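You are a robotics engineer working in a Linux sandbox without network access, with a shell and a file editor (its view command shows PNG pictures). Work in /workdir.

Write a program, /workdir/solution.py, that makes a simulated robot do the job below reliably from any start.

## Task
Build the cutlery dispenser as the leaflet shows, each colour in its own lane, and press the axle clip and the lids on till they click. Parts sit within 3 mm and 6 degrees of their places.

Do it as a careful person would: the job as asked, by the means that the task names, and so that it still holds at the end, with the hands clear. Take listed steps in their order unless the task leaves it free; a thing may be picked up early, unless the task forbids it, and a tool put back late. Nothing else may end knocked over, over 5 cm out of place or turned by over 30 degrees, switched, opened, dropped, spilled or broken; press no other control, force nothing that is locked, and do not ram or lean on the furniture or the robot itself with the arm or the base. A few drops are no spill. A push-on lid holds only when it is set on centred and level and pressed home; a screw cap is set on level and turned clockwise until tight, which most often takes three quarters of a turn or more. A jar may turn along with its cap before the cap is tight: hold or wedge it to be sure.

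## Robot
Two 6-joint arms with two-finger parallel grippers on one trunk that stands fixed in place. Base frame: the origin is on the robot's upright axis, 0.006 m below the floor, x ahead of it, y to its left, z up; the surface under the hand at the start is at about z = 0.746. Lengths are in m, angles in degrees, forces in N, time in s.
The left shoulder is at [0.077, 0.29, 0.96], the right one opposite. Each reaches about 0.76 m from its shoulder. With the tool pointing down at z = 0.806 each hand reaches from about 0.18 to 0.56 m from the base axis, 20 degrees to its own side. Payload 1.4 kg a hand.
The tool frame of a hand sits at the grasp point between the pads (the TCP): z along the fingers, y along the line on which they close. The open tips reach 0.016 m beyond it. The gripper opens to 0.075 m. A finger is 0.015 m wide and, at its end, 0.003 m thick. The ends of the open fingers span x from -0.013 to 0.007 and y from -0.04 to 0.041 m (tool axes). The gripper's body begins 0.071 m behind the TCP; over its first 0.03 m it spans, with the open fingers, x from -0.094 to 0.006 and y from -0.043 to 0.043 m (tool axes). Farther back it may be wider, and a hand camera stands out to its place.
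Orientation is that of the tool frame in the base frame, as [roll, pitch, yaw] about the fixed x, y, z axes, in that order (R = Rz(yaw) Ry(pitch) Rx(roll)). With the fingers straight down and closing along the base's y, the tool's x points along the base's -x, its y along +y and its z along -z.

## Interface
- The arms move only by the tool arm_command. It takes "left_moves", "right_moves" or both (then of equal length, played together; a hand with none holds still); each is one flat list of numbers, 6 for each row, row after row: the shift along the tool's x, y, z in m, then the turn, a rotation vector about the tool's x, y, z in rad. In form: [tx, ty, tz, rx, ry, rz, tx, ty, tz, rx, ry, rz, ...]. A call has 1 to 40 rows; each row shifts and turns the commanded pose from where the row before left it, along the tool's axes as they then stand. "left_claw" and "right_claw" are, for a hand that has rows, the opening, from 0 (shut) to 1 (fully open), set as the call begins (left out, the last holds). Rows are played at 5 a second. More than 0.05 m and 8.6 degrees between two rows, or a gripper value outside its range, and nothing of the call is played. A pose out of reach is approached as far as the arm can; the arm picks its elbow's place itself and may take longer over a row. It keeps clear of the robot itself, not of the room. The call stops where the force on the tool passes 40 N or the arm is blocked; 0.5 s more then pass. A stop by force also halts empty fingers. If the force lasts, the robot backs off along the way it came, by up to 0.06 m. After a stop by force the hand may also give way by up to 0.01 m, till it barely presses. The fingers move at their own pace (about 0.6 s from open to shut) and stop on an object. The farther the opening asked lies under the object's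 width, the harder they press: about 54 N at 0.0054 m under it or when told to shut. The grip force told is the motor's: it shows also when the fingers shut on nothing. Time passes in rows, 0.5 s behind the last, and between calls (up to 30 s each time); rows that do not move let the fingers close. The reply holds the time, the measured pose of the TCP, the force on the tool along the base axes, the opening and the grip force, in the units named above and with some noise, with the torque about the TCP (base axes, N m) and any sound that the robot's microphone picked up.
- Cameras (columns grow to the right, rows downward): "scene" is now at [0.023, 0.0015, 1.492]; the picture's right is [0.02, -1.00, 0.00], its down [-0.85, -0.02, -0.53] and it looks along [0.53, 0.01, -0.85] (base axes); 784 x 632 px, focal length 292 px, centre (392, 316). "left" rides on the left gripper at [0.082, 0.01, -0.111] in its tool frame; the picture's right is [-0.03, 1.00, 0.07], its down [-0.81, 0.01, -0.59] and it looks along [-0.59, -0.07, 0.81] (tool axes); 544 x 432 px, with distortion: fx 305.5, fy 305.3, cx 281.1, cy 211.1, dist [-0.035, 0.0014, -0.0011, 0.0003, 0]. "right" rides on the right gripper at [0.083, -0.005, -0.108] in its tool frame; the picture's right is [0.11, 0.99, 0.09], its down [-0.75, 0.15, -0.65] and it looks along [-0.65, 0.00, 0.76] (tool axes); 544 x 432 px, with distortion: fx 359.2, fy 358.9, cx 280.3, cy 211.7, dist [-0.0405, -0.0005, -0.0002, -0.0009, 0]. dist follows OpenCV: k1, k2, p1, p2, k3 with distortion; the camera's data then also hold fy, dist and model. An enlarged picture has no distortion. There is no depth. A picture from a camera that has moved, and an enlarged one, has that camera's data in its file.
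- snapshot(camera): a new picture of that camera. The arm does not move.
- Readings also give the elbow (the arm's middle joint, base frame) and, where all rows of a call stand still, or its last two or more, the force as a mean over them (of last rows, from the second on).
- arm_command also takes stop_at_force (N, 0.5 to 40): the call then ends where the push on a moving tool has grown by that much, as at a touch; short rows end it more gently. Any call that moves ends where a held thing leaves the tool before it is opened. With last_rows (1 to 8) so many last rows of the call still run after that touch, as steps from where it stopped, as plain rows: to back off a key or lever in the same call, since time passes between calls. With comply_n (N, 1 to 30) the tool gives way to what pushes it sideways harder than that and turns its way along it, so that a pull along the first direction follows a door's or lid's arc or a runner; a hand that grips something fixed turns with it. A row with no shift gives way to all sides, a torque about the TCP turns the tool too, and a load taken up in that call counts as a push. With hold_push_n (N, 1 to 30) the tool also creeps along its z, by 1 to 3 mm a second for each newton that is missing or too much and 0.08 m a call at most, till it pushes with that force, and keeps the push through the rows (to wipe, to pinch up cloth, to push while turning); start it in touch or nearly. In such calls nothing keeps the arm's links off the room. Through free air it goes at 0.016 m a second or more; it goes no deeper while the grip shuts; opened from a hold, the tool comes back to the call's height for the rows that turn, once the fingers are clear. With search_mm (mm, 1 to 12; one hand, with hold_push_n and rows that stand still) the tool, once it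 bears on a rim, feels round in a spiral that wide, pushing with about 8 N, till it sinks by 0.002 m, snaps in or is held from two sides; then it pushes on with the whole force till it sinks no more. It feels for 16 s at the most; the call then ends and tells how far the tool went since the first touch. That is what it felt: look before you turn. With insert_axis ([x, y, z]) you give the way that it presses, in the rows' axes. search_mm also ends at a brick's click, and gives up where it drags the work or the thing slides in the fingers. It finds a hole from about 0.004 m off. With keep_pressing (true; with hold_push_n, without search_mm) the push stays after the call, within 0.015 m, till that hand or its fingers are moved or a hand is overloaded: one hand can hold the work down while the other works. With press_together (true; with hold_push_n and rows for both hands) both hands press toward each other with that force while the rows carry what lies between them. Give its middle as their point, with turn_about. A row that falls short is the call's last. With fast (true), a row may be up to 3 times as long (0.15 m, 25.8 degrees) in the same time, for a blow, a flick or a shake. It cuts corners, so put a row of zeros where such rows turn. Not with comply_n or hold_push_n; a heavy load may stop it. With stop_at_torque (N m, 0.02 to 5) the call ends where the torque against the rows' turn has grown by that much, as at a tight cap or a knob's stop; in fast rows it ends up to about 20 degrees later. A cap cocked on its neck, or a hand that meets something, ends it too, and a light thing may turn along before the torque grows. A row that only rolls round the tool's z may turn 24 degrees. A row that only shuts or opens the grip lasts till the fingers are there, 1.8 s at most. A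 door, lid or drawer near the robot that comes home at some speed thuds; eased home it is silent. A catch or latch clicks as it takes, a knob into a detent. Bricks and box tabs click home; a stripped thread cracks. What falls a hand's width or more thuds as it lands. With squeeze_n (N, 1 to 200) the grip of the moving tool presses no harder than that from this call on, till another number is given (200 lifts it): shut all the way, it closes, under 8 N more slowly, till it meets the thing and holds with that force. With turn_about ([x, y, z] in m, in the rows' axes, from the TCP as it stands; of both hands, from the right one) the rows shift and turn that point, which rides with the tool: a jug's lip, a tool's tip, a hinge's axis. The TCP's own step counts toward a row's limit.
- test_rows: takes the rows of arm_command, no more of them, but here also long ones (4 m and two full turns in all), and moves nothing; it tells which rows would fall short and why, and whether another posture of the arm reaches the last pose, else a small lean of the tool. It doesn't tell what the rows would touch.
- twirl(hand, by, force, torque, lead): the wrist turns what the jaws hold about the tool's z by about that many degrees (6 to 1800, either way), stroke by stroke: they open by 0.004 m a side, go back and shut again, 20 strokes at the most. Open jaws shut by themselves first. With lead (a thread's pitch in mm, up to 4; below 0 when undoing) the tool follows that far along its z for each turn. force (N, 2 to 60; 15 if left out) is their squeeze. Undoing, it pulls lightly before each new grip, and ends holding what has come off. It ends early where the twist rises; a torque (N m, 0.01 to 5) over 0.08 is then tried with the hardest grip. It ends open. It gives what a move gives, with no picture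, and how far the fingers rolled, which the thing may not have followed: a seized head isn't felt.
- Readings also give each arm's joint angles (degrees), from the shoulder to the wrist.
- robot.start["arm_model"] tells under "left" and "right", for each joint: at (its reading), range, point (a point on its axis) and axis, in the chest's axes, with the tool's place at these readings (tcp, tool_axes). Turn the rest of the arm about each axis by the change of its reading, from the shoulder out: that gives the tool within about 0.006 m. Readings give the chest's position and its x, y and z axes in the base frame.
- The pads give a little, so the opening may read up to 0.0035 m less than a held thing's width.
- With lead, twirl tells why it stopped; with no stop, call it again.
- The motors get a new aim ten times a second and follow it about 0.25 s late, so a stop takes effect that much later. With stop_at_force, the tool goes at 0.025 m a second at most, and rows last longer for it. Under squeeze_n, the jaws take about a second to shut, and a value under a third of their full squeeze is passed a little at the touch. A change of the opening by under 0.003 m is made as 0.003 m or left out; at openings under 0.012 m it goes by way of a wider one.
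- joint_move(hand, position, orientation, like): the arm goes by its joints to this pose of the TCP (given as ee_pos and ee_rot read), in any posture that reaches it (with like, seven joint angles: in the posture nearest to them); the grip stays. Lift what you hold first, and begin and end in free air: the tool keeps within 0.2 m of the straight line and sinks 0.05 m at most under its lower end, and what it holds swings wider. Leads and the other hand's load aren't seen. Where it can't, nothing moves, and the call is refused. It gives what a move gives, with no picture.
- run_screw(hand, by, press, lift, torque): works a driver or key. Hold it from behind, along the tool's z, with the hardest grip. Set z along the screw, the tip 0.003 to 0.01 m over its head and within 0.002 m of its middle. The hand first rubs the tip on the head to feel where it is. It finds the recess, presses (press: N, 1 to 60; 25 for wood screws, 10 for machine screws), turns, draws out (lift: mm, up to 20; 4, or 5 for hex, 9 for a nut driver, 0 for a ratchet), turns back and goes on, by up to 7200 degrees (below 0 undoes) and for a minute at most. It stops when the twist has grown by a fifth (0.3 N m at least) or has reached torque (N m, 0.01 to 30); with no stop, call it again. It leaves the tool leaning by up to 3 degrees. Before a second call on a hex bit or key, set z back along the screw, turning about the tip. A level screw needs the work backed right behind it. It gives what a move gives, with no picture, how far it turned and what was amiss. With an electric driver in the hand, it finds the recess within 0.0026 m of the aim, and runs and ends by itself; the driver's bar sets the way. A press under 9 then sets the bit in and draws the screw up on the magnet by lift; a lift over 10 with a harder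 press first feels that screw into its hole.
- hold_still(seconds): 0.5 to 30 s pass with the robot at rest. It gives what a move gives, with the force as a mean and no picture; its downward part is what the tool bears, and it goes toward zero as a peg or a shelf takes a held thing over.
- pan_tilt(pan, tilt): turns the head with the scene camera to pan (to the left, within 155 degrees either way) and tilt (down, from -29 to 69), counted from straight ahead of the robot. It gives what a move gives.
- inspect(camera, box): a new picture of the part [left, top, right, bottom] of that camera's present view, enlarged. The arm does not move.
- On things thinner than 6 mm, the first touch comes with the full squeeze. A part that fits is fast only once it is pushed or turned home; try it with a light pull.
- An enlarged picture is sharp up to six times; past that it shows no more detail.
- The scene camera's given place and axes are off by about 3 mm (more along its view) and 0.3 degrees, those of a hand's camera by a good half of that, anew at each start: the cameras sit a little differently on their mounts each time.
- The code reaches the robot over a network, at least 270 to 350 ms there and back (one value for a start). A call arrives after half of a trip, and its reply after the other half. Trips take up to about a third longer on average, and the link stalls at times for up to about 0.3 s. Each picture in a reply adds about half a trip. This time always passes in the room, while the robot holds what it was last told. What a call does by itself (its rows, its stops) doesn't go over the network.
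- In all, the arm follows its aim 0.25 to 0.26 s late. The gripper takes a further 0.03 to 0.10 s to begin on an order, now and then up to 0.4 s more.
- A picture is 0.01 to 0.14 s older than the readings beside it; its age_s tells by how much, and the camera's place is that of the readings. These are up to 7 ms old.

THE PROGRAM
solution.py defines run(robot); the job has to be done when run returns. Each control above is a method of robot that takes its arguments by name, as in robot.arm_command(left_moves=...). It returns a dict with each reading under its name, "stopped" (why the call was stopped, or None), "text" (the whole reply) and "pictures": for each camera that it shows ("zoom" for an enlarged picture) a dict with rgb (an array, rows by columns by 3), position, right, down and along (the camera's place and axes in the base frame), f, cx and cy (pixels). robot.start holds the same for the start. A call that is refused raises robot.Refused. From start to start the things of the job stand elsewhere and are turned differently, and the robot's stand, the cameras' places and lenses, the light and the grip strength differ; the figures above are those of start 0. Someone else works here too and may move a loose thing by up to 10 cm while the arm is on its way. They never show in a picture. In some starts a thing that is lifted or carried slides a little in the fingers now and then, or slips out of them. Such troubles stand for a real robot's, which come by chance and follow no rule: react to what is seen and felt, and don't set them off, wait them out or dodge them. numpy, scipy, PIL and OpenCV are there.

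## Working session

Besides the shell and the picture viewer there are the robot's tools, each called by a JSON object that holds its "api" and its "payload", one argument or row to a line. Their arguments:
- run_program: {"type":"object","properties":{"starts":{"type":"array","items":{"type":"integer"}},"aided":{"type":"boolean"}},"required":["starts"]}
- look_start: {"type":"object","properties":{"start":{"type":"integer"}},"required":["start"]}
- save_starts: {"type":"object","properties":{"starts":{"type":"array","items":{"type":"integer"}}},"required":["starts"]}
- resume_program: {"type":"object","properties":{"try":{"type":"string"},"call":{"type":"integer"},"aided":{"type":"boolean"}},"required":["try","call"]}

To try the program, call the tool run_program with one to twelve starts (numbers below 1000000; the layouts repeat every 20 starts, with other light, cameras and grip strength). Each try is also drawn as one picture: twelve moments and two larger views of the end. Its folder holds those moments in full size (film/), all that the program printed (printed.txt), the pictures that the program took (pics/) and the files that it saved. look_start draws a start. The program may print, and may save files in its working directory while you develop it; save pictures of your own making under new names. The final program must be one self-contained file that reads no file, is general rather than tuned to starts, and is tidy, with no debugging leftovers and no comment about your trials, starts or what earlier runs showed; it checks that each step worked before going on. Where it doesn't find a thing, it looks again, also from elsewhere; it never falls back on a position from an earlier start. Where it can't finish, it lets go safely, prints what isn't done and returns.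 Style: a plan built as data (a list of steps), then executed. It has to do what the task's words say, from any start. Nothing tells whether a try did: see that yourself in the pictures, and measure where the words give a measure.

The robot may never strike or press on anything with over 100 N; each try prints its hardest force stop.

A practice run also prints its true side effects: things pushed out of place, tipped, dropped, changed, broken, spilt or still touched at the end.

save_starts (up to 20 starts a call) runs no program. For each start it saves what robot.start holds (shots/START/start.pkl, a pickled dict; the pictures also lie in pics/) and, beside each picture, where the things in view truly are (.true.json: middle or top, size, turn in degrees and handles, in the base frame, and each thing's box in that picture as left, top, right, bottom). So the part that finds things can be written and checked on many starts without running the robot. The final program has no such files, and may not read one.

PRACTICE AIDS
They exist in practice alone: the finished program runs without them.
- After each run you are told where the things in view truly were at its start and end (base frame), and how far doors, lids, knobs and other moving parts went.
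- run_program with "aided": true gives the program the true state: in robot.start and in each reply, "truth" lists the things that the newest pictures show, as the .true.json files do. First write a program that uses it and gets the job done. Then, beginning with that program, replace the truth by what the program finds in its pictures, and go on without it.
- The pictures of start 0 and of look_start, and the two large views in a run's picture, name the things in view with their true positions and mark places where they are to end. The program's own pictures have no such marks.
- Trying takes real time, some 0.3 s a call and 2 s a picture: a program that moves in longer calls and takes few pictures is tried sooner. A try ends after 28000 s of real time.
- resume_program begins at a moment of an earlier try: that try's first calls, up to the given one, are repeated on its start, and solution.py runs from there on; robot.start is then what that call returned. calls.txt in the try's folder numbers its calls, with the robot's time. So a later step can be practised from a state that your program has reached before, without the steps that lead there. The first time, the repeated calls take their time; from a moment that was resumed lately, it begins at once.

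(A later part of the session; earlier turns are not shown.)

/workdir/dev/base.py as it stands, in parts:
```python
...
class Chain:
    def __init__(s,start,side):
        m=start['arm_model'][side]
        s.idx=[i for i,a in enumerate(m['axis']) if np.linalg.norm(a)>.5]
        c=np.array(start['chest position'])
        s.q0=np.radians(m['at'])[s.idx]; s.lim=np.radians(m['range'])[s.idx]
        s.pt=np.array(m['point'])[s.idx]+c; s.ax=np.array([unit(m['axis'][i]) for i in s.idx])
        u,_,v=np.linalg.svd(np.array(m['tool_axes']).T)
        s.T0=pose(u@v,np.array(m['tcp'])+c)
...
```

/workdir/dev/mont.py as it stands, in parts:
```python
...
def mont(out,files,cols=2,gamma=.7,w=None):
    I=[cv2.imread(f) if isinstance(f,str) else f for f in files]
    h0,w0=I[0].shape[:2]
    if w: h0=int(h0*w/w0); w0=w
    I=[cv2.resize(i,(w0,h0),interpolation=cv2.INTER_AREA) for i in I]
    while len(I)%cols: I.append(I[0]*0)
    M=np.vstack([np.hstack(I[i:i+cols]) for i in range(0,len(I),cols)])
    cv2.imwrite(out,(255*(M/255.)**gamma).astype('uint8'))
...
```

View /workdir/tmp/a.png

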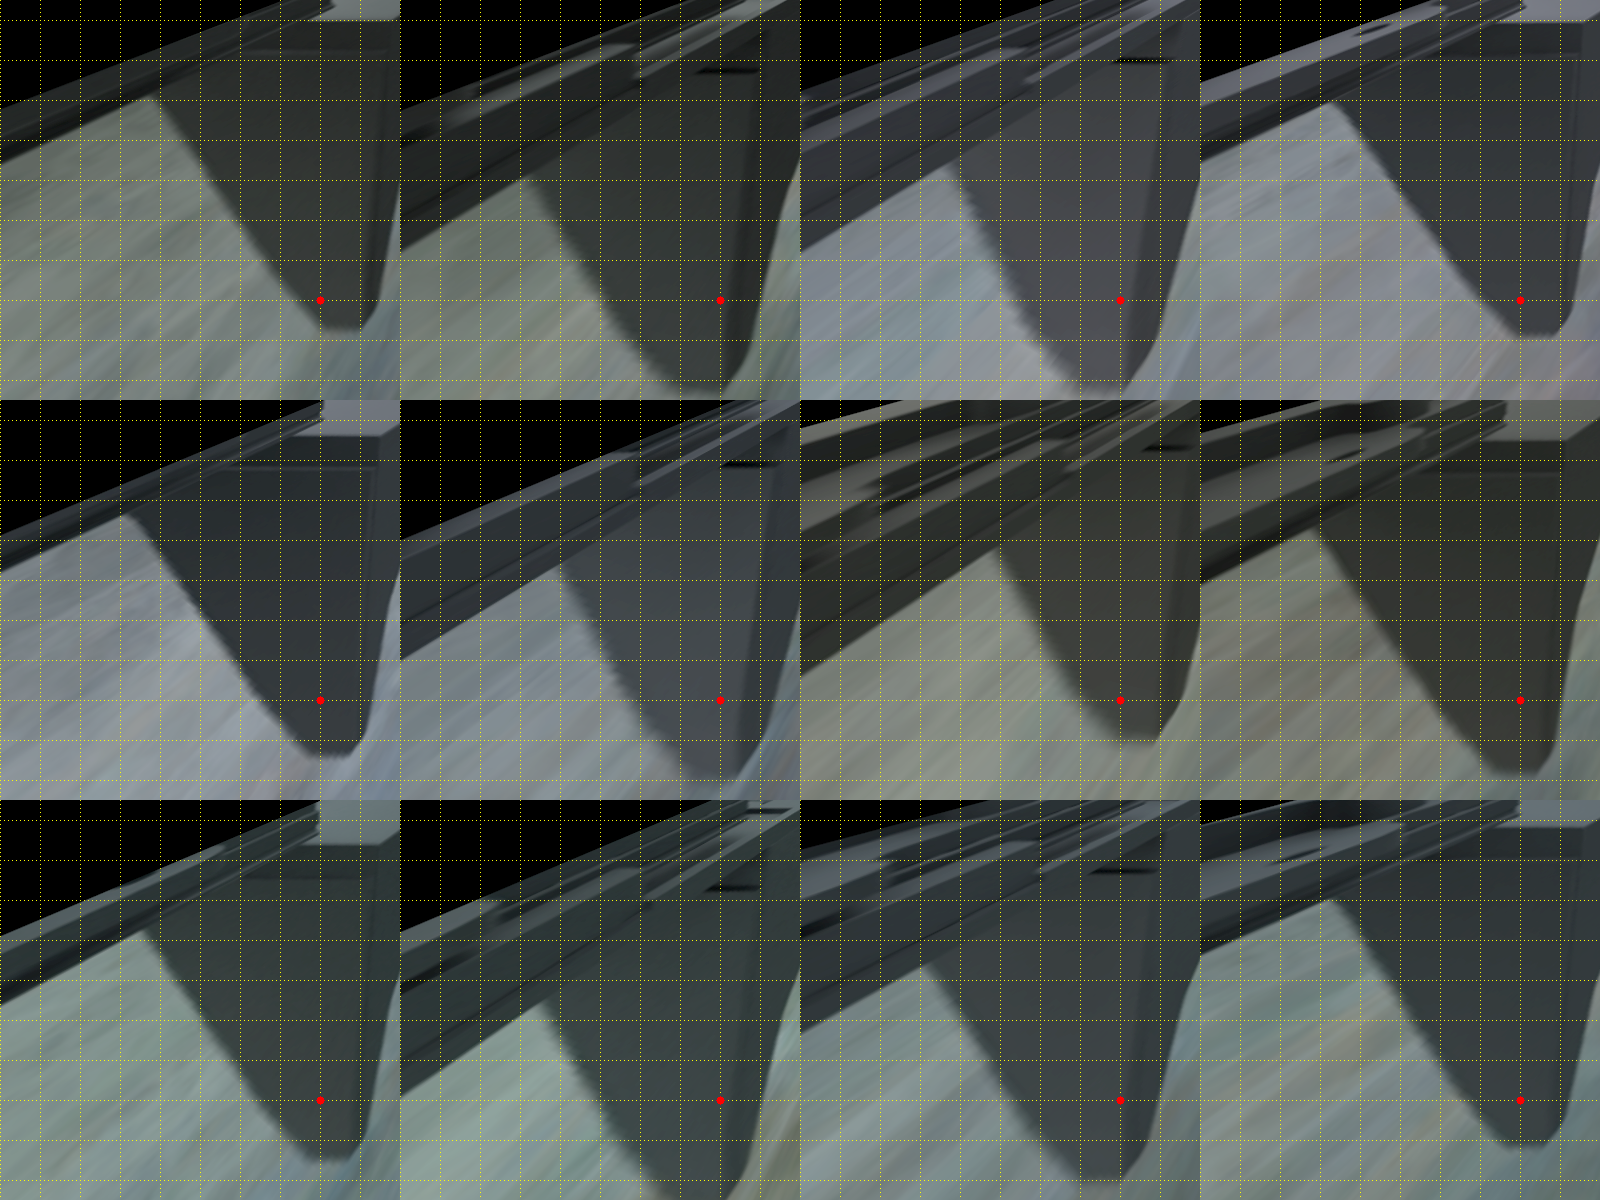

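```bash
mkdir -p /workdir/src; cd /workdir/src; cat > a_geometry.py <<'E'
"""Builds the cutlery dispenser: tray, levers, axle, clip, magazines, lids.

The arms' readings are off by degrees, so every move is steered by sight: the edges of solid
models of the parts are matched with the pictures, and one Kalman filter turns the matches into
the parts' poses, the kit's size and the errors of the arms and cameras.
"""
import itertools
import math
from dataclasses import dataclass

import cv2
import numpy as np
from scipy.spatial import ConvexHull
from scipy.spatial.transform import Rotation

cv2.setNumThreads(1)

MM = 0.001
DEG = math.pi / 180
UP = np.array([0.0, 0.0, 1.0])


# ---------------------------------------------------------------- poses

def unit(v):
    v = np.asarray(v, float)
    return v / np.maximum(np.linalg.norm(v, axis=-1, keepdims=True), 1e-12)


def turn(vector):
    return cv2.Rodrigues(np.asarray(vector, float))[0]


def turn_vector(matrix):
    return Rotation.from_matrix(matrix[:3, :3]).as_rotvec()


def pose(rotation=None, position=(0, 0, 0)):
    frame = np.eye(4)
    frame[:3, 3] = position
    if rotation is not None:
        frame[:3, :3] = rotation
    return frame


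def shift(x=0.0, y=0.0, z=0.0):
    return pose(None, (x, y, z))


def spin(x=0.0, y=0.0, z=0.0):
    """A turn by a rotation vector that is given in degrees."""
    return pose(turn(np.array([x, y, z]) * DEG))


def inverse(frame):
    return pose(frame[:3, :3].T, -frame[:3, :3].T @ frame[:3, 3])


def carry(frame, points):
    return np.asarray(points, float) @ frame[:3, :3].T + frame[:3, 3]


def from_axes(axes, position):
    u, _, v = np.linalg.svd(np.array(axes, float).T)
    return pose(u @ v, position)


def nudged(frame, step):
    """The frame after a shift and a turn along its own axes."""
    return frame @ pose(turn(step[3:]), step[:3])


def step_between(a, b):
    local = inverse(a) @ b
    return np.r_[local[:3, 3], turn_vector(local)]


def gap(a, b):
    """Distance and angle between two frames."""
    step = step_between(a, b)
    return np.linalg.norm(step[:3]), np.linalg.norm(step[3:])


def twists(frame):
    """Columns: the motion in the base frame for each small step along the frame's axes."""
    rotation = frame[:3, :3]
    matrix = np.zeros((6, 6))
    matrix[:3, :3] = matrix[3:, 3:] = rotation
    matrix[:3, 3:] = np.cross(frame[:3, 3], rotation.T).T
    return matrix


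def heading(frame):
    return math.degrees(math.atan2(frame[1, 0], frame[0, 0]))


# ---------------------------------------------------------------- solid models

def box(x, y, z):
    return np.array(list(itertools.product(x, y, z)), float)


def prism(profile, y):
    """A profile in x and z, drawn out along y."""
    return np.array([(px, py, pz) for px, pz in profile for py in y], float)


def ring(radius, y, x=0.0, z=0.0):
    angles = np.arange(12) * 30 * DEG
    return prism(zip(x + radius * np.cos(angles), z + radius * np.sin(angles)), [y])


def rod(*stations):
    return np.vstack([ring(radius, y) for y, radius in stations])


def rectangle(x, y, z):
    """The corners, in order, of a flat box."""
    return box(x, y, z)[[0, 1, 3, 2]]


def level(half_x, half_y, z):
    return rectangle((-half_x, half_x), (-half_y, half_y), [z])


def rounded(half_x, half_y, cut, z):
    side = [(half_x, cut - half_y), (half_x, half_y - cut), (half_x - cut, half_y), (cut - half_x, half_y)]
    return np.array([(sign * x, sign * y, z) for sign in (1, -1) for x, y in side])


class Solid:
    """A union of convex pieces, each given by its corners in millimetres."""

    def __init__(self, pieces):
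        self.pieces = [np.asarray(piece, float) * MM for piece in pieces]
        self.faces = []
        for piece in self.pieces:
            planes = ConvexHull(piece).equations
            repeated = np.triu(planes[:, :3] @ planes[:, :3].T > 1 - 1e-7, 1).any(0)
            self.faces.append(planes[~repeated])
        self.planes = np.vstack(self.faces).astype(np.float32)
        self.firsts = np.cumsum([0] + [len(faces) for faces in self.faces[:-1]])
        corners = np.vstack(self.pieces)
        self.bounds = box(*zip(corners.min(0), corners.max(0)))
        self.middle = self.bounds.mean(0)
        self.radius = np.linalg.norm(corners - self.middle, axis=1).max()

    def distance(self, points):
        """A lower bound of each point's distance from the solid; negative inside it."""
        heights = self.planes[:, :3] @ points.T.astype(np.float32) + self.planes[:, 3:]
        return np.maximum.reduceat(heights, self.firsts).min(0)

    def hides(self, eye, points, margin):
        """For each point, whether the solid, grown by the margin, lies between it and the eye."""
        rays = eye - points
        along = np.clip(((self.middle - points) * rays).sum(1) / (rays * rays).sum(1), 0, 1)
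        near = np.linalg.norm(points + along[:, None] * rays - self.middle, axis=1) < self.radius + 2 * abs(margin)
        hidden = np.zeros(len(points), bool)
        if near.any():
            heights = self.planes[:, :3] @ points[near].T.astype(np.float32) + self.planes[:, 3:] - np.float32(margin)
            rates = self.planes[:, :3] @ rays[near].T.astype(np.float32)
            rates[rates == 0] = 1e-9
            crossing = -heights / rates
            enter = np.maximum.reduceat(np.where(rates < 0, crossing, 0), self.firsts)
            leave = np.minimum.reduceat(np.where(rates > 0, crossing, 1), self.firsts)
            hidden[near] = (np.maximum(enter, 0) < np.minimum(leave, 1)).any(0)
        return hidden


class Shape(Solid):
    """A solid with sample points along its edges and along closed lines drawn on it."""

    def __init__(self, pieces, lines=(), spacing=2.0):
        super().__init__(pieces)
        lines = [np.asarray(line, float) * MM for line in lines]
        self.corners = np.vstack(self.pieces + lines)
        self.spacing = spacing * MM
        edges, first = [], 0
        for piece, faces in zip(self.pieces, self.faces):
            on_face = np.abs(piece @ faces[:, :3].T + faces[:, 3]) < 1e-7
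            for a, b in itertools.combinations(range(len(piece)), 2):
                shared = np.flatnonzero(on_face[a] & on_face[b])
                if len(shared) == 2:
                    edges.append((first + a, first + b, faces[shared, :3]))
            first += len(piece)
        for line in lines:
            edges += [(first + i, first + (i + 1) % len(line), np.zeros((2, 3))) for i in range(len(line))]
            first += len(line)
        ends = np.array([edge[:2] for edge in edges])
        spans = self.corners[ends[:, 1]] - self.corners[ends[:, 0]]
        counts = np.maximum(1, np.linalg.norm(spans, axis=1) / self.spacing).astype(int)
        edge = np.repeat(np.arange(len(edges)), counts)
        share = np.concatenate([(np.arange(count) + 0.5) / count for count in counts])
        points = self.corners[ends[edge, 0]] + share[:, None] * spans[edge]
        tangents = unit(spans)[edge]
        normals = np.array([entry[2] for entry in edges])[edge]
        filled = self._filled_around(points, tangents, normals[:, 0])
        drawn = ~normals.any((1, 2))
        keep = drawn | ((filled < 0.9) & (np.abs(filled - 0.5) > 0.03))
        normals[filled > 0.5] = 0
        self.edge, self.ends, self.share = edge[keep], ends[edge][keep], share[keep]
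        self.points, self.tangents, self.normals = points[keep], tangents[keep], normals[keep]
        self.smooth = (self.normals[:, 0] * self.normals[:, 1]).sum(1) > 0.85
        self.rank = np.arange(len(self.points)) * 0.618034 % 1

    def _filled_around(self, points, tangents, across):
        """The share of a small circle round each edge point that lies in the solid."""
        third = np.cross(tangents, across)
        angles = (np.arange(24) + 0.5) * 15 * DEG
        return np.mean([self.distance(points + 0.1 * MM * (math.cos(a) * across + math.sin(a) * third)) < 0
                        for a in angles], axis=0)
E
cat > c_vision.py <<'E'


# ---------------------------------------------------------------- pictures

HUES = {"green": (135, 38, 0.30), "orange": (25, 17, 0.55), "blue": (213, 24, 0.45), "red": (352, 15, 0.40)}
DIRECTIONS = 8


def ramp(values, low, high):
    return np.clip((values - low) / (high - low), 0, 1)


class View:
    """A picture without distortion, with the maps of colour and edges that are made from it."""

    def __init__(self, camera, picture):
        self.camera = camera
        self.given = from_axes([picture["right"], picture["down"], picture["along"]], picture["position"])
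        self.focal = float(picture["f"])
        self.centre = np.array([picture["cx"], picture["cy"]], float) - 0.5
        self.rgb = np.ascontiguousarray(picture["rgb"], np.uint8)
        if picture.get("dist") is not None:
            lens = np.array([[self.focal, 0, self.centre[0]], [0, picture["fy"], self.centre[1]], [0, 0, 1]])
            plain = lens.copy()
            plain[1, 1] = self.focal
            self.rgb = cv2.undistort(self.rgb, lens, np.array(picture["dist"], float), None, plain)
        self.size = np.array(self.rgb.shape[1::-1])
        smooth = cv2.GaussianBlur(self.rgb.astype(np.float32), (0, 0), 0.8)
        self.tone = np.sqrt(smooth + 4)
        self.hsv = cv2.split(cv2.cvtColor(smooth, cv2.COLOR_RGB2HSV))
        self._tints = {}
        self._reaches = None

    def project(self, points):
        """Pixels of points that are given in the camera's axes."""
        return self.focal * points[..., :2] / np.maximum(points[..., 2:], 1e-3) + self.centre

    def rays(self, pixels):
        pixels = np.asarray(pixels, float)
        return np.concatenate([(pixels - self.centre) / self.focal, np.ones(pixels.shape[:-1] + (1,))], -1)

    def shows(self, pixels, border=4):
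        return ((pixels > border) & (pixels < self.size - 1 - border)).all(-1)

    def tint(self, colour):
        """How well each pixel has that colour, from 0 to 1; "plain" is none of the strong colours."""
        if colour not in self._tints:
            hue, saturation, value = self.hsv
            if colour == "plain":
                match = 1 - ramp(saturation, 0.45, 0.65) * ramp(value * saturation, 25, 45)
            else:
                middle, width, least = HUES[colour]
                off = np.abs(hue - middle)
                match = (ramp(np.minimum(off, 360 - off), width + 6, width - 4)
                         * ramp(saturation, least - 0.08, least + 0.08) * ramp(value * saturation, 6, 16))
            self._tints[colour] = match.astype(np.float32)
        return self._tints[colour]

    def reaches(self):
        """For each of some directions, how far each pixel is from an edge that faces that way."""
        if self._reaches is None:
            dx, dy = (cv2.Sobel(self.tone, cv2.CV_32F, *order, scale=25).astype(np.int16) for order in ((1, 0), (0, 1)))
            rows, columns = np.nonzero(cv2.Canny(dx, dy, 18, 36, L2gradient=True))
            dx, dy = dx[rows, columns].astype(float), dy[rows, columns].astype(float)
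            angle = np.arctan2(2 * (dx * dy).sum(1), (dx * dx - dy * dy).sum(1)) / (2 * math.pi) * DIRECTIONS
            self._reaches = np.empty((DIRECTIONS, *self.rgb.shape[:2]), np.float32)
            for index in range(DIRECTIONS):
                like = np.abs((angle - index + DIRECTIONS / 2) % DIRECTIONS - DIRECTIONS / 2) < 0.9
                blank = np.ones(self.rgb.shape[:2], np.uint8)
                blank[rows[like], columns[like]] = 0
                self._reaches[index] = cv2.distanceTransform(blank, cv2.DIST_L2, 3)
        return self._reaches


def read_at(image, pixels):
    grid = pixels.reshape(len(pixels), -1, 2).astype(np.float32)
    values = cv2.remap(image, grid, None, cv2.INTER_LINEAR, borderMode=cv2.BORDER_REPLICATE)
    return values.reshape(pixels.shape[:-1] + image.shape[2:])


class Outline:
    """The edge points of one shape that a view should show, and how they move with the shape."""

    def __init__(self, view, eye, shape, frame, scale, colour, hidden, pitch=5.0):
        self.view, self.colour = view, colour
        to_camera = inverse(eye) @ frame
        local = carry(to_camera, shape.points * scale)
        pixels = view.project(local)
        run = view.project(local + shape.tangents @ to_camera[:3, :3].T * shape.spacing * scale) - pixels
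        length = np.linalg.norm(run, axis=1)
        own_eye = carry(inverse(frame), eye[:3, 3]) / scale
        facing = np.einsum("nkj,nj->nk", shape.normals, unit(own_eye - shape.points))
        rim = facing[:, 0] * facing[:, 1] < 0
        chosen = np.flatnonzero((local[:, 2] > 0.03) & view.shows(pixels) & (shape.rank < length / pitch)
                                & (facing.max(1) >= 0) & (rim | ~shape.smooth))
        chosen = chosen[~shape.hides(own_eye, shape.points[chosen], -0.05 * MM)]
        chosen = chosen[~hidden(carry(frame, shape.points[chosen] * scale))]
        self.chosen, self.edge = chosen, shape.edge[chosen]
        self.pixels, self.along = pixels[chosen], unit(run[chosen])
        self.across = self.along[:, ::-1] * [1, -1]
        local = local[chosen]
        self.pixel_size = local[:, 2] / view.focal
        axes = eye[:3, :3].T
        by_shift = (axes[:2] - (local[:, :2] / local[:, 2:])[:, :, None] * axes[2]) / self.pixel_size[:, None, None]
        points = carry(eye, local)
        by_scale = by_shift @ (points - frame[:3, 3])[:, :, None]
        self.motion = np.concatenate([by_shift, np.cross(points[:, None], by_shift), by_scale], axis=2)
        outward = np.einsum("nij,nj->ni", by_shift, shape.normals[chosen].sum(1) @ frame[:3, :3].T)
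        self.across[(outward * self.across).sum(1) < 0] *= -1
        self.rim = rim[chosen]
        self.slope = np.einsum("ni,nij->nj", self.across, self.motion)
        self.offsets = self.strengths = None

    def __len__(self):
        return len(self.chosen)

    def find_edges(self, reach):
        """Notes the likeliest edges of the picture on a line across each point."""
        steps = np.arange(-reach - 3, reach + 4)
        line = self.pixels[:, None] + steps[:, None] * self.across[:, None]
        profile = sum(read_at(self.view.tone, line + k * self.along[:, None]) for k in (-2, 0, 2)) / 3
        contrast = np.linalg.norm(profile[:, 2:] - profile[:, :-2], axis=2)
        before, here, after = contrast[:, 1:-3], contrast[:, 2:-2], contrast[:, 3:-1]
        strongest = cv2.dilate(contrast, np.ones((1, 7), np.uint8))[:, 2:-2]
        strength = ((here >= before) & (here > after)) * ramp(here, 0.12, 0.6) * ramp(here / (strongest + 1e-6), 0.2, 0.7)
        tint = read_at(self.view.tint(self.colour), line)
        inner, outer = tint[:, 1:-5], tint[:, 5:-1]
        strength *= 0.05 + 0.95 * np.where(self.rim[:, None], np.maximum(inner, tint[:, :-6]), np.maximum(inner, outer))
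        offsets = steps[3:-3] + 0.5 * (before - after) / np.minimum(before - 2 * here + after, -1e-6)
        best = np.argsort(-strength * (1 - 0.5 * np.abs(steps[3:-3]) / reach), axis=1)[:, :4]
        self.offsets = np.clip(np.take_along_axis(offsets, best, 1), -reach - 1, reach + 1)
        self.strengths = np.take_along_axis(strength, best, 1)

    def blur(self):
        """How far, in pixels, a true edge may lie from the model's."""
        return np.hypot(0.7, 0.25 * MM / self.pixel_size)

    def match(self, expected, spread):
        """For each point: where its edge lies, and how sure it is that there is one."""
        width = np.hypot(self.blur(), spread)[:, None]
        votes = self.strengths * np.exp(-0.5 * ((self.offsets - np.reshape(expected, (-1, 1))) / width) ** 2)
        total = votes.sum(1)
        return (votes * self.offsets).sum(1) / (total + 1e-9), total / (total + 0.12)


def search(outlines, motions, rng):
    """The guess, in standard deviations along the motions' axes, that lays the outlines on edges."""
    view = outlines[0].view
    pixels = np.vstack([outline.pixels for outline in outlines])
    across = np.vstack([outline.across for outline in outlines])
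    colours = sorted({outline.colour for outline in outlines})
    colour = np.concatenate([np.full(len(outline), colours.index(outline.colour)) for outline in outlines])
    inset = np.concatenate([outline.rim for outline in outlines])[:, None] * across * 2
    some = rng.permutation(len(pixels))[:220]
    motion = np.vstack(motions)[some].reshape(2 * len(some), -1)
    _, sizes, axes = np.linalg.svd(motion / math.sqrt(len(some)), full_matrices=False)
    axes, sizes = axes[sizes > 0.7], sizes[sizes > 0.7]
    if not len(sizes):
        return np.zeros(motion.shape[1])
    motion = (axes @ motion.T).astype(np.float32)
    pixels, inset, colour = pixels[some].astype(np.float32) + 0.5, inset[some].astype(np.float32), colour[some]
    facing = np.rint(np.arctan2(across[some, 1], across[some, 0]) / math.pi * DIRECTIONS).astype(int) % DIRECTIONS
    reaches, tints = view.reaches(), np.stack([view.tint(name) for name in colours])
    width, height = view.size

    def look_up(maps, layer, at):
        column = np.clip(at[..., 0].astype(np.int32), 0, width - 1)
        row = np.clip(at[..., 1].astype(np.int32), 0, height - 1)
        return maps.ravel()[(layer * height + row) * width + column]

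    def cost(guesses, slack):
        at = pixels + (guesses.astype(np.float32) @ motion).reshape(len(guesses), -1, 2)
        miss = np.minimum(look_up(reaches, facing, at) / slack, 1) + 0.5 * (1 - look_up(tints, colour, at - inset))
        return miss.mean(1) + 0.004 * (guesses ** 2).sum(1)

    count = int(np.clip(120 * sizes[0], 300, 3000))
    guesses = np.vstack([np.zeros(len(sizes)), rng.normal(size=(count, len(sizes))) * rng.uniform(0.4, 1.4, (count, 1))])
    stride = max(0.3 * sizes[0], 2.0)
    while True:
        best = guesses[np.argsort(cost(guesses, 2.5 + 1.5 * stride))[:30]]
        if stride < 0.6:
            return best[0] @ axes
        noise = rng.normal(size=(450, len(sizes))) * np.minimum(stride / sizes, 0.6) * rng.uniform(0.2, 1, (450, 1))
        guesses = np.vstack([best, np.repeat(best, 15, axis=0) + noise])
        stride *= 0.75
E
cd ../dev; cat > shapes.py <<'E'
import os
os.environ['OPENBLAS_NUM_THREADS']='1'
exec(open('/workdir/src/a_geometry.py').read()); exec(open('/workdir/src/c_vision.py').read())
import pickle,glob,time,json
P0=dict(
 stand=dict(front=-34,back=200,w=105,top=79,deck=57,pf=14.3,pb=194.2,pw=22.8,pitch=66.3,sw=20.8,bx=-18,bz=66,shx=-19,shz=65,hx=-9.5,hz=66.5,hr=3.7,
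            lx0=-22,lx1=4,ly=124,lz0=42,lz1=56,tf=-100,tfi=-97,tw=96.7,tz0=6,tz1=13,fw=23.5,fz0=35,fz1=54,pz=57.01),
 lever=dict(w=20,r=9,c=4,x0=-43,x1=-37,z0=-1,z1=4.99,z2=25),
 magazine=dict(l=88,w=22,h=110,fz=7,ft=2,wall=2,wx=45,wz0=25,wz1=90),
 lid=dict(l=91,w=25,h=16,b=1.2,zs=10,fl=.01),
 tray=dict(l=95,w=29,h=22,c=5,wall=3,ci=4,t=1),
 axle=dict(k=-17,kr=9,r=3,g0=210,g1=218.5,gr=2,t0=221.5,t1=226,tr=1.2),
 clip=dict(w=11,t=3,h=42,zs=14,tb=1.5))
def parts(kind,p):
    g=type('P',(),p)
    if kind=='stand':
        lanes=[g.pitch,0,-g.pitch]
        def between(h): 
            e=[-g.w]+[y+s*h for y in lanes[::-1] for s in(-1,1)]+[g.w]; return list(zip(e[::2],e[1::2]))
        W=(-g.w,g.w)
        S=[box((g.front,g.back),W,(0,g.deck)),box((0,g.pf),W,(g.deck,g.top)),box((g.pb,g.back),W,(g.deck,g.top))]
        S+=[box((g.pf,g.pb),y,(g.deck,g.top)) for y in between(g.pw)]
        S+=[prism([(0,g.deck),(0,g.top),(g.bx,g.top),(g.front,g.bz),(g.front,g.deck)],y) for y in between(g.sw)]
        S+=[box((g.front,g.shx),(y-g.sw,y+g.sw),(g.deck,g.shz)) for y in lanes]
        S+=[box((g.lx0,g.lx1),(g.w,g.ly),(g.lz0,g.lz1)),box((g.tf,g.front),W,(0,g.tz0)),box((g.tf,g.tfi),W,(g.tz0,g.tz1))]
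        S+=[box((g.tfi,g.front),(s*g.tw,s*g.w),(g.tz0,g.tz1)) for s in(-1,1)]
        L=[rectangle([g.front],(y-g.fw,y+g.fw),(g.fz0,g.fz1)) for y in lanes]+[ring(g.hr,y,g.hx,g.hz) for y in W]
        return S,L,2
    if kind=='lever':
        r,c=g.r,g.r-g.c;W=(-g.w,g.w)
        return [prism([(r,c),(c,r),(-c,r),(-r,c),(-r,-c),(-c,-r),(c,-r),(r,-c)],W),box((g.x1,-r),W,(g.z0,g.z1)),box((g.x0,g.x1),W,(g.z0,g.z2))],[],1
    if kind=='magazine':
        return [np.vstack([level(g.l-g.ft,g.w-g.ft,0),level(g.l,g.w,g.fz),level(g.l,g.w,g.h)])],[level(g.l-g.wall,g.w-g.wall,g.h)]+[rectangle((-g.wx,g.wx),[y],(g.wz0,g.wz1)) for y in(-g.w,g.w)],2
    if kind=='lid':
        return [np.vstack([level(g.l,g.w,0),level(g.l,g.w,g.h-g.b),level(g.l-g.b,g.w-g.b,g.h)])],[],1.5
    if kind=='tray':
        return [np.vstack([rounded(g.w-g.t,g.l-g.t,g.c,0),rounded(g.w,g.l,g.c,g.h)])],[rounded(g.w-g.wall,g.l-g.wall,g.ci,g.h)],1.5
    if kind=='axle':
        return [rod((g.k,g.kr),(0,g.kr)),rod((0,g.r),(g.g0,g.r)),rod((g.g0,g.gr),(g.g1,g.gr)),rod((g.g1,g.r),(g.t0,g.r),(g.t1,g.tr))],[],1
    if kind=='clip':
        return [np.vstack([level(g.w,g.tb,0),level(g.w,g.t,g.zs),level(g.w,g.t,g.h)])],[],1
def build(P,deriv=False):
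    out={}
    for k,p in P.items():
        s=Shape(*parts(k,p)); out[k]=s
        if deriv:
            D=[]
            for n in p:
                S,L,_=parts(k,{**p,n:p[n]+1}); d=np.vstack(S+L)*MM-s.corners
                D.append(d[s.ends[:,0]]*(1-s.share[:,None])+d[s.ends[:,1]]*s.share[:,None])
            s.D=np.stack(D,-1)
    return out
def truth_bodies(tr):
    B={}
    s=np.mean([tr['dispenser stand']['size'][1]/.3,tr['dispenser stand']['size'][0]/.229,tr['lever axle']['size'][2]/.243])
    for n,t in tr.items():
        c=np.array(t['centre']); w=n.split(); y=t['yaw']+90; col=w[0] if w[0] in HUES else 'plain'
        y2=(y+90)%180-90
        if w[-1]=='stand': k,T='stand',shift(*c)@spin(z=y)@shift(*(-s*MM*np.array([50,9.5,39.5])))
        elif w[-1]=='lever': k,T='lever',shift(*c)@spin(z=y)@shift(*(-s*MM*np.array([-17,0,8])))
        elif w[-1]=='axle': k,T='axle',shift(*c)@spin(z=(t['yaw']+90)%180-90)@shift(0,-s*.1045,0)
        elif w[-1] in('magazine','lid','tray','clip'): k,T=w[-1],shift(*c)@spin(z=y2)@shift(z=-t['size'][2]/2)
        else: continue
        B[n]=dict(kind=k,T=T,col='red' if k=='clip' else col)
    return B,s
def draw(view,outs,z=1):
    im=(255*(view.rgb[...,::-1]/255.)**.7).astype('uint8'); im=cv2.resize(im,None,fx=z,fy=z,interpolation=cv2.INTER_CUBIC)
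    for o in outs:
        w=o.match(0,0)[1] if o.offsets is not None else np.ones(len(o))
        for u,k in zip(o.pixels,w): cv2.circle(im,tuple(np.rint(((u+.5)*z-.5)*8).astype(int).tolist()),8,(0,255,255) if k>.5 else (255,0,255),-1,cv2.LINE_AA,3)
    return im
def outlines(view,eye,B,s,SH,extra=None,pitch=5):
    out={}
    for n,b in B.items():
        def hidden(p):
            h=np.zeros(len(p),bool) if extra is None else extra(p)
            for m,o in B.items():
                if m!=n and len(p):
                    I=inverse(o['T']); h|=SH[o['kind']].hides(carry(I,eye[:3,3])/s,carry(I,p)/s,0)
            return h
        o=Outline(view,eye,SH[b['kind']],b['T'],s,b['col'],hidden,pitch)
        if len(o)>5: out[n]=o
    return out
E
cat > t1.py <<'E'
from shapes import *
t=time.time();SH=build(P0);print(time.time()-t,{k:len(s.points) for k,s in SH.items()})
Z=pickle.load(open('../runs/007_start3/z.pkl','rb'))
B,s=truth_bodies(Z['truth']);print(s)
rng=np.random.default_rng(0);ims=[]
for p in Z['zooms']:
    t=time.time();v=View('scene',p);eye=v.given
    O=outlines(v,eye,B,s,SH); t1=time.time()
    L=-twists(eye)*np.r_[[.004]*3,[.4*DEG]*3]
    g=search(list(O.values()),[o.motion[...,:6]@L for o in O.values()],rng); t2=time.time()
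    eye=nudged(eye,g*np.r_[[.004]*3,[.4*DEG]*3])
    O=outlines(v,eye,B,s,SH)
    for o in O.values(): o.find_edges(6)
    print(g.round(2),t1-t,t2-t1,time.time()-t2)
    ims.append(draw(v,O.values()))
cv2.imwrite('../tmp/a.png',np.vstack([np.hstack(ims[:2]),np.hstack([ims[2],ims[2]*0])]))
E
python3 t1.py
```

```text
0.14885926246643066 {'stand': 4093, 'lever': 892, 'magazine': 1388, 'lid': 956, 'tray': 1048, 'axle': 3084, 'clip': 274}
1.0817579863544606
[-0.15  0.17  0.61 -0.36 -0.3  -0.14] 0.039159536361694336 0.08393073081970215 0.027557849884033203
[-0.43  0.15  0.7  -0.51 -0.08  1.  ] 0.02138495445251465 0.09206032752990723 0.02114248275756836
[-0.03  0.18  0.69 -0.37 -0.39  0.52] 0.018640518188476562 0.08078432083129883 0.01928424835205078
```

View /workdir/tmp/a.png

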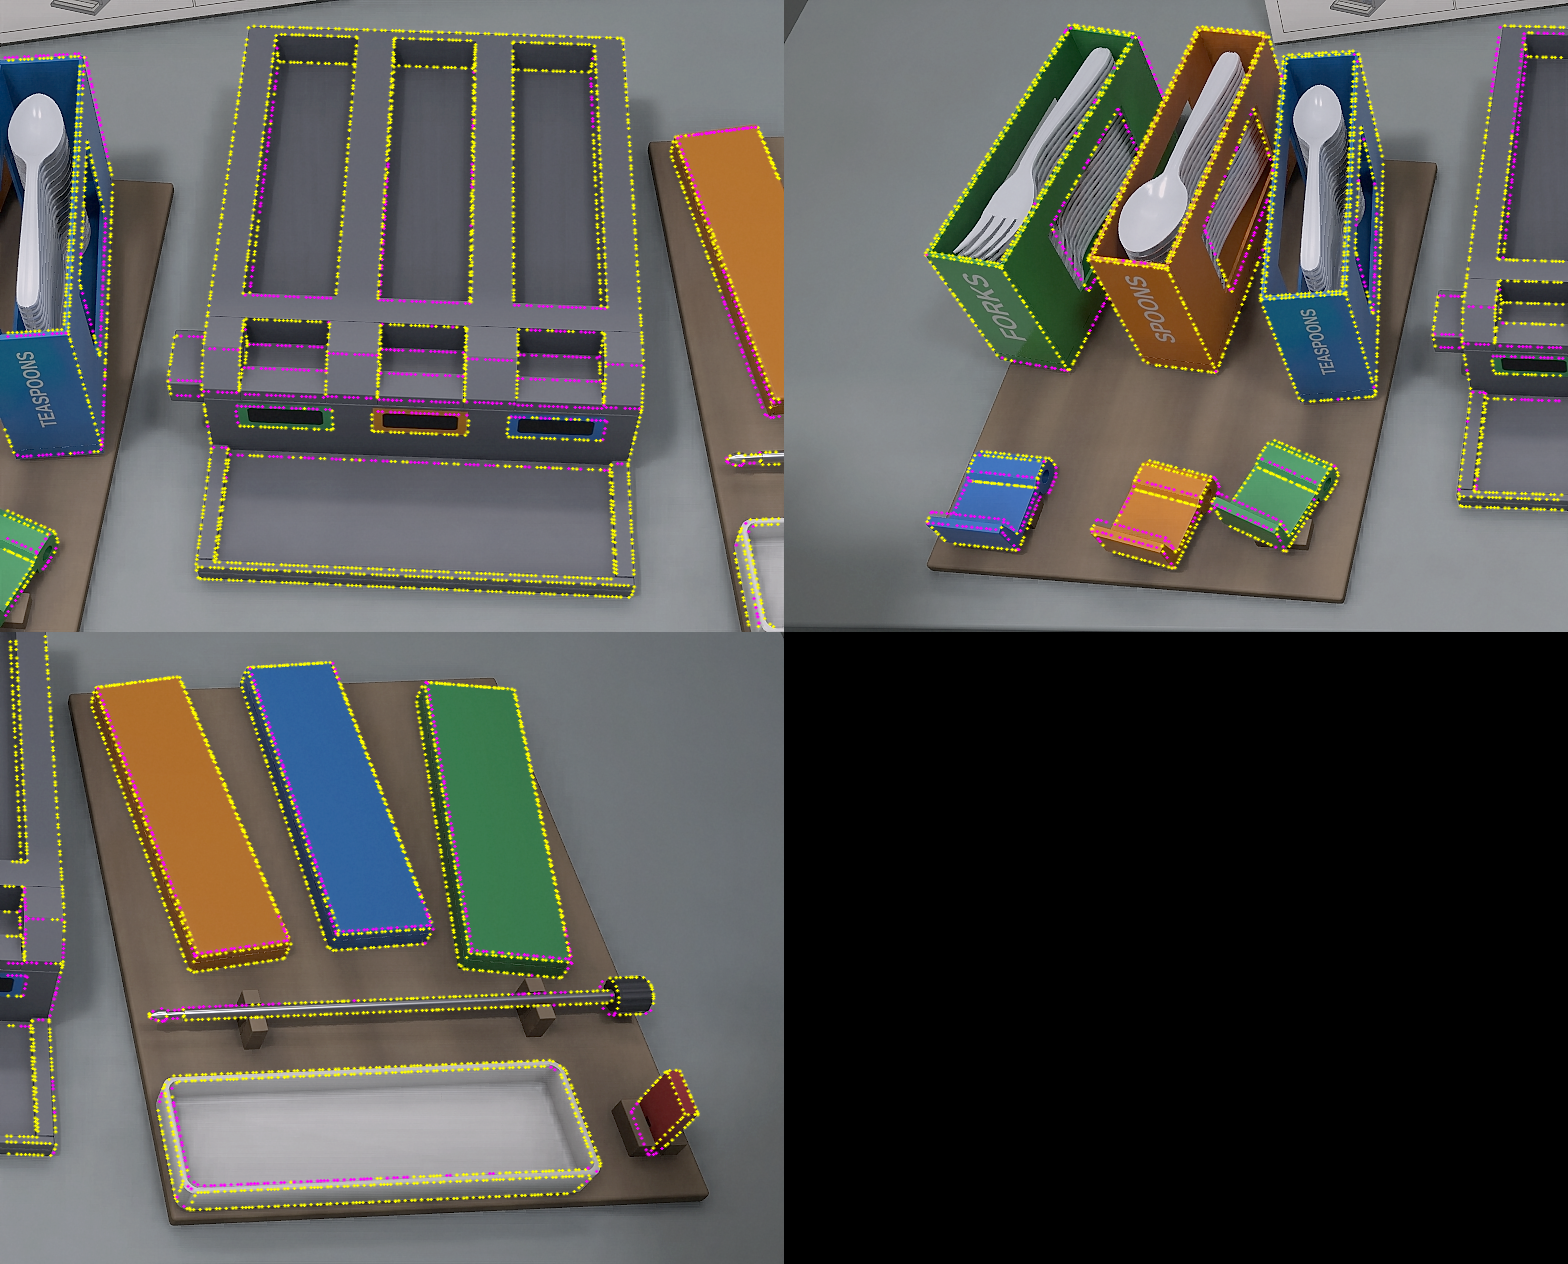

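```bash
cd /workdir/dev; cat >> shapes.py <<'E'
F0=dict(xa=-3,xb=6,xc=9,zc=10,xm=12,zm=-20,xd=15,zb=-66,xe=-58,xf=-26,xg=-9,t0=2.5,t1=3.2,tm=8,tb=20,o1=1,om=1,ob=1)
_parts=parts
def parts(kind,p):
    if kind not in('f+','f-'): return _parts(kind,p)
    g=type('P',(),p); sg=1 if kind=='f+' else -1
    def sec(x0,x1,t,o,z): return np.array([(x0,0,z),(x1,0,z),(x1-o,sg*t,z),(x0,sg*t,z)])
    a,b,c,d=sec(g.xa,g.xb,g.t0,0,16),sec(g.xg,g.xc,g.t1,0,g.zc),sec(g.xf,g.xm,g.tm,0,g.zm),sec(g.xe,g.xd,g.tb,0,g.zb)
    return [np.vstack([a,b]),np.vstack([b,c]),np.vstack([c,d])],[],1
BODY=Solid([box((-94,16),(-75,75),(-100,-58))])
def read_pose(r,side): return pose(Rotation.from_euler('xyz',r[side+'_ee_rot'],degrees=True).as_matrix(),r[side+'_ee_pos'])
E
cat > t2.py <<'E'
from shapes import *; from mont import mont
G=[]
for f in sorted(glob.glob('../runs/00[78]*/z.pkl')):
  Z=pickle.load(open(f,'rb'))
  for s in ('left','right'):
    V=[v for v in Z['views'] if v['side']==s]
    p=dict(V[0]['pic']); p['rgb']=np.mean([v['pic']['rgb'] for v in V],0).astype('uint8')
    v=View(s,p); G.append(dict(X=inverse(read_pose(V[0]['r'],s))@v.given,views=[(v,.075)]+[(View(s,u['pic']),u['r'][s+'_gripper_width']) for u in Z['fingers'] if u['side']==s][:3]))
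for i in range(20):
  r=pickle.load(open(f'../shots/{i}/start.pkl','rb'))
  for s in ('left','right'):
    if i in (3,4,14,11,6): continue
    v=View(s,r['pictures'][s]); G.append(dict(X=inverse(read_pose(r,s))@v.given,views=[(v,.075)]))
sig=np.r_[.0017,.0017,.003,[.2*DEG]*3]; rng=np.random.default_rng(0)
F=dict(F0); names=list(F); n=len(F)
for g in G: g['e']=np.zeros(6)
for it,spread in enumerate([6,5,4,3,3,2,2,1,1,0,0,0]):
    SH=build({'f+':F,'f-':F},True); N=n+6*len(G); H=np.zeros((N,N)); b=np.zeros(N); ims=[]
    H[range(n),range(n)]=1/3**2; b[:n]=[(F0[k]-F[k])/9 for k in names]
    for gi,g in enumerate(G):
        ix=np.r_[0:n,n+6*gi:n+6*gi+6]
        def get(v,w):
            eye=nudged(g['X'],g['e'])
            return eye,[Outline(v,eye,SH[k],shift(y=sg*w/2),1,'plain',lambda p:BODY.hides(eye[:3,3],p,0)|SH[k2].hides(eye[:3,3]+[0,sg*w/2,0],p+[0,sg*w/2,0],0)) for k,k2,sg in(('f+','f-',1),('f-','f+',-1))]
        if it in(0,3):
            eye,O=get(*g['views'][0]); g['e']+=sig*search(O,[o.motion[...,:6]@(-twists(eye)*sig) for o in O],rng)
        H[ix[n:],ix[n:]]+=1/sig**2; b[ix[n:]]-=g['e']/sig**2
        for v,w in g['views']:
            eye,O=get(v,w)
            for o,k in zip(O,('f+','f-')):
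                o.find_edges(4+2*spread); t,c=o.match(0,spread); c=c*o.rim/np.hypot(o.blur(),spread)**2*.1
                J=np.hstack([np.einsum('ni,nik->nk',o.slope[:,:3],SH[k].D[o.chosen]),-o.slope[:,:6]@twists(eye)])
                H[np.ix_(ix,ix)]+=J.T@(J*c[:,None]); b[ix]+=J.T@(c*t)
            if it==11 and gi<2: ims.append(draw(v,O))
            v._reaches=None
    d=np.linalg.solve(H,b)
    for k,x in zip(names,d): F[k]+=x
    for gi,g in enumerate(G): g['e']+=d[n+6*gi:n+6*gi+6]
print({k:round(float(v),1) for k,v in F.items()}); E=np.array([g['e'] for g in G]); print((E.mean(0)/sig).round(2),(E.std(0)/sig).round(2)); print((E[:10]*1000).round(1))
mont('../tmp/a.png',[ims[i] for i in (0,1,3,4,6,7)],3,1)
E
python3 t2.py
```

```text
{'xa': -2.8, 'xb': 5.9, 'xc': 6.1, 'zc': 11.2, 'xm': 6.3, 'zm': -11.1, 'xd': 6.6, 'zb': -63.3, 'xe': -56.5, 'xf': -25.2, 'xg': -9.7, 't0': 2.8, 't1': 3.5, 'tm': 7.5, 'tb': 28.9, 'o1': 1.0, 'om': 1.0, 'ob': 1.0}
[-0.   -0.3   0.43  0.06 -0.05 -0.03] [0.76 0.52 0.59 0.14 0.28 0.34]
[[ 2.4 -1.2  1.6  0.3 -0.6 -2.3]
 [-1.5 -1.3  2.   0.3 -3.1 -2.8]
 [ 0.6  0.3  0.2  0.7  0.1 -1.4]
 [ 1.1 -0.5  0.5 -0.3 -1.6 -0.2]
 [ 1.   0.7 -4.1  0.2  2.  -0.1]
 [-1.5 -2.1 -1.2  0.9 -0.3  2.3]
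 [ 1.  -1.2  1.3  0.9  0.6  0.1]
 [-0.1 -0.1  0.5  0.1  0.1  0.9]
 [-0.7 -1.5  1.6  0.7 -1.8 -0.9]
 [ 0.7 -0.   3.3  0.  -0.2  0.4]]
```

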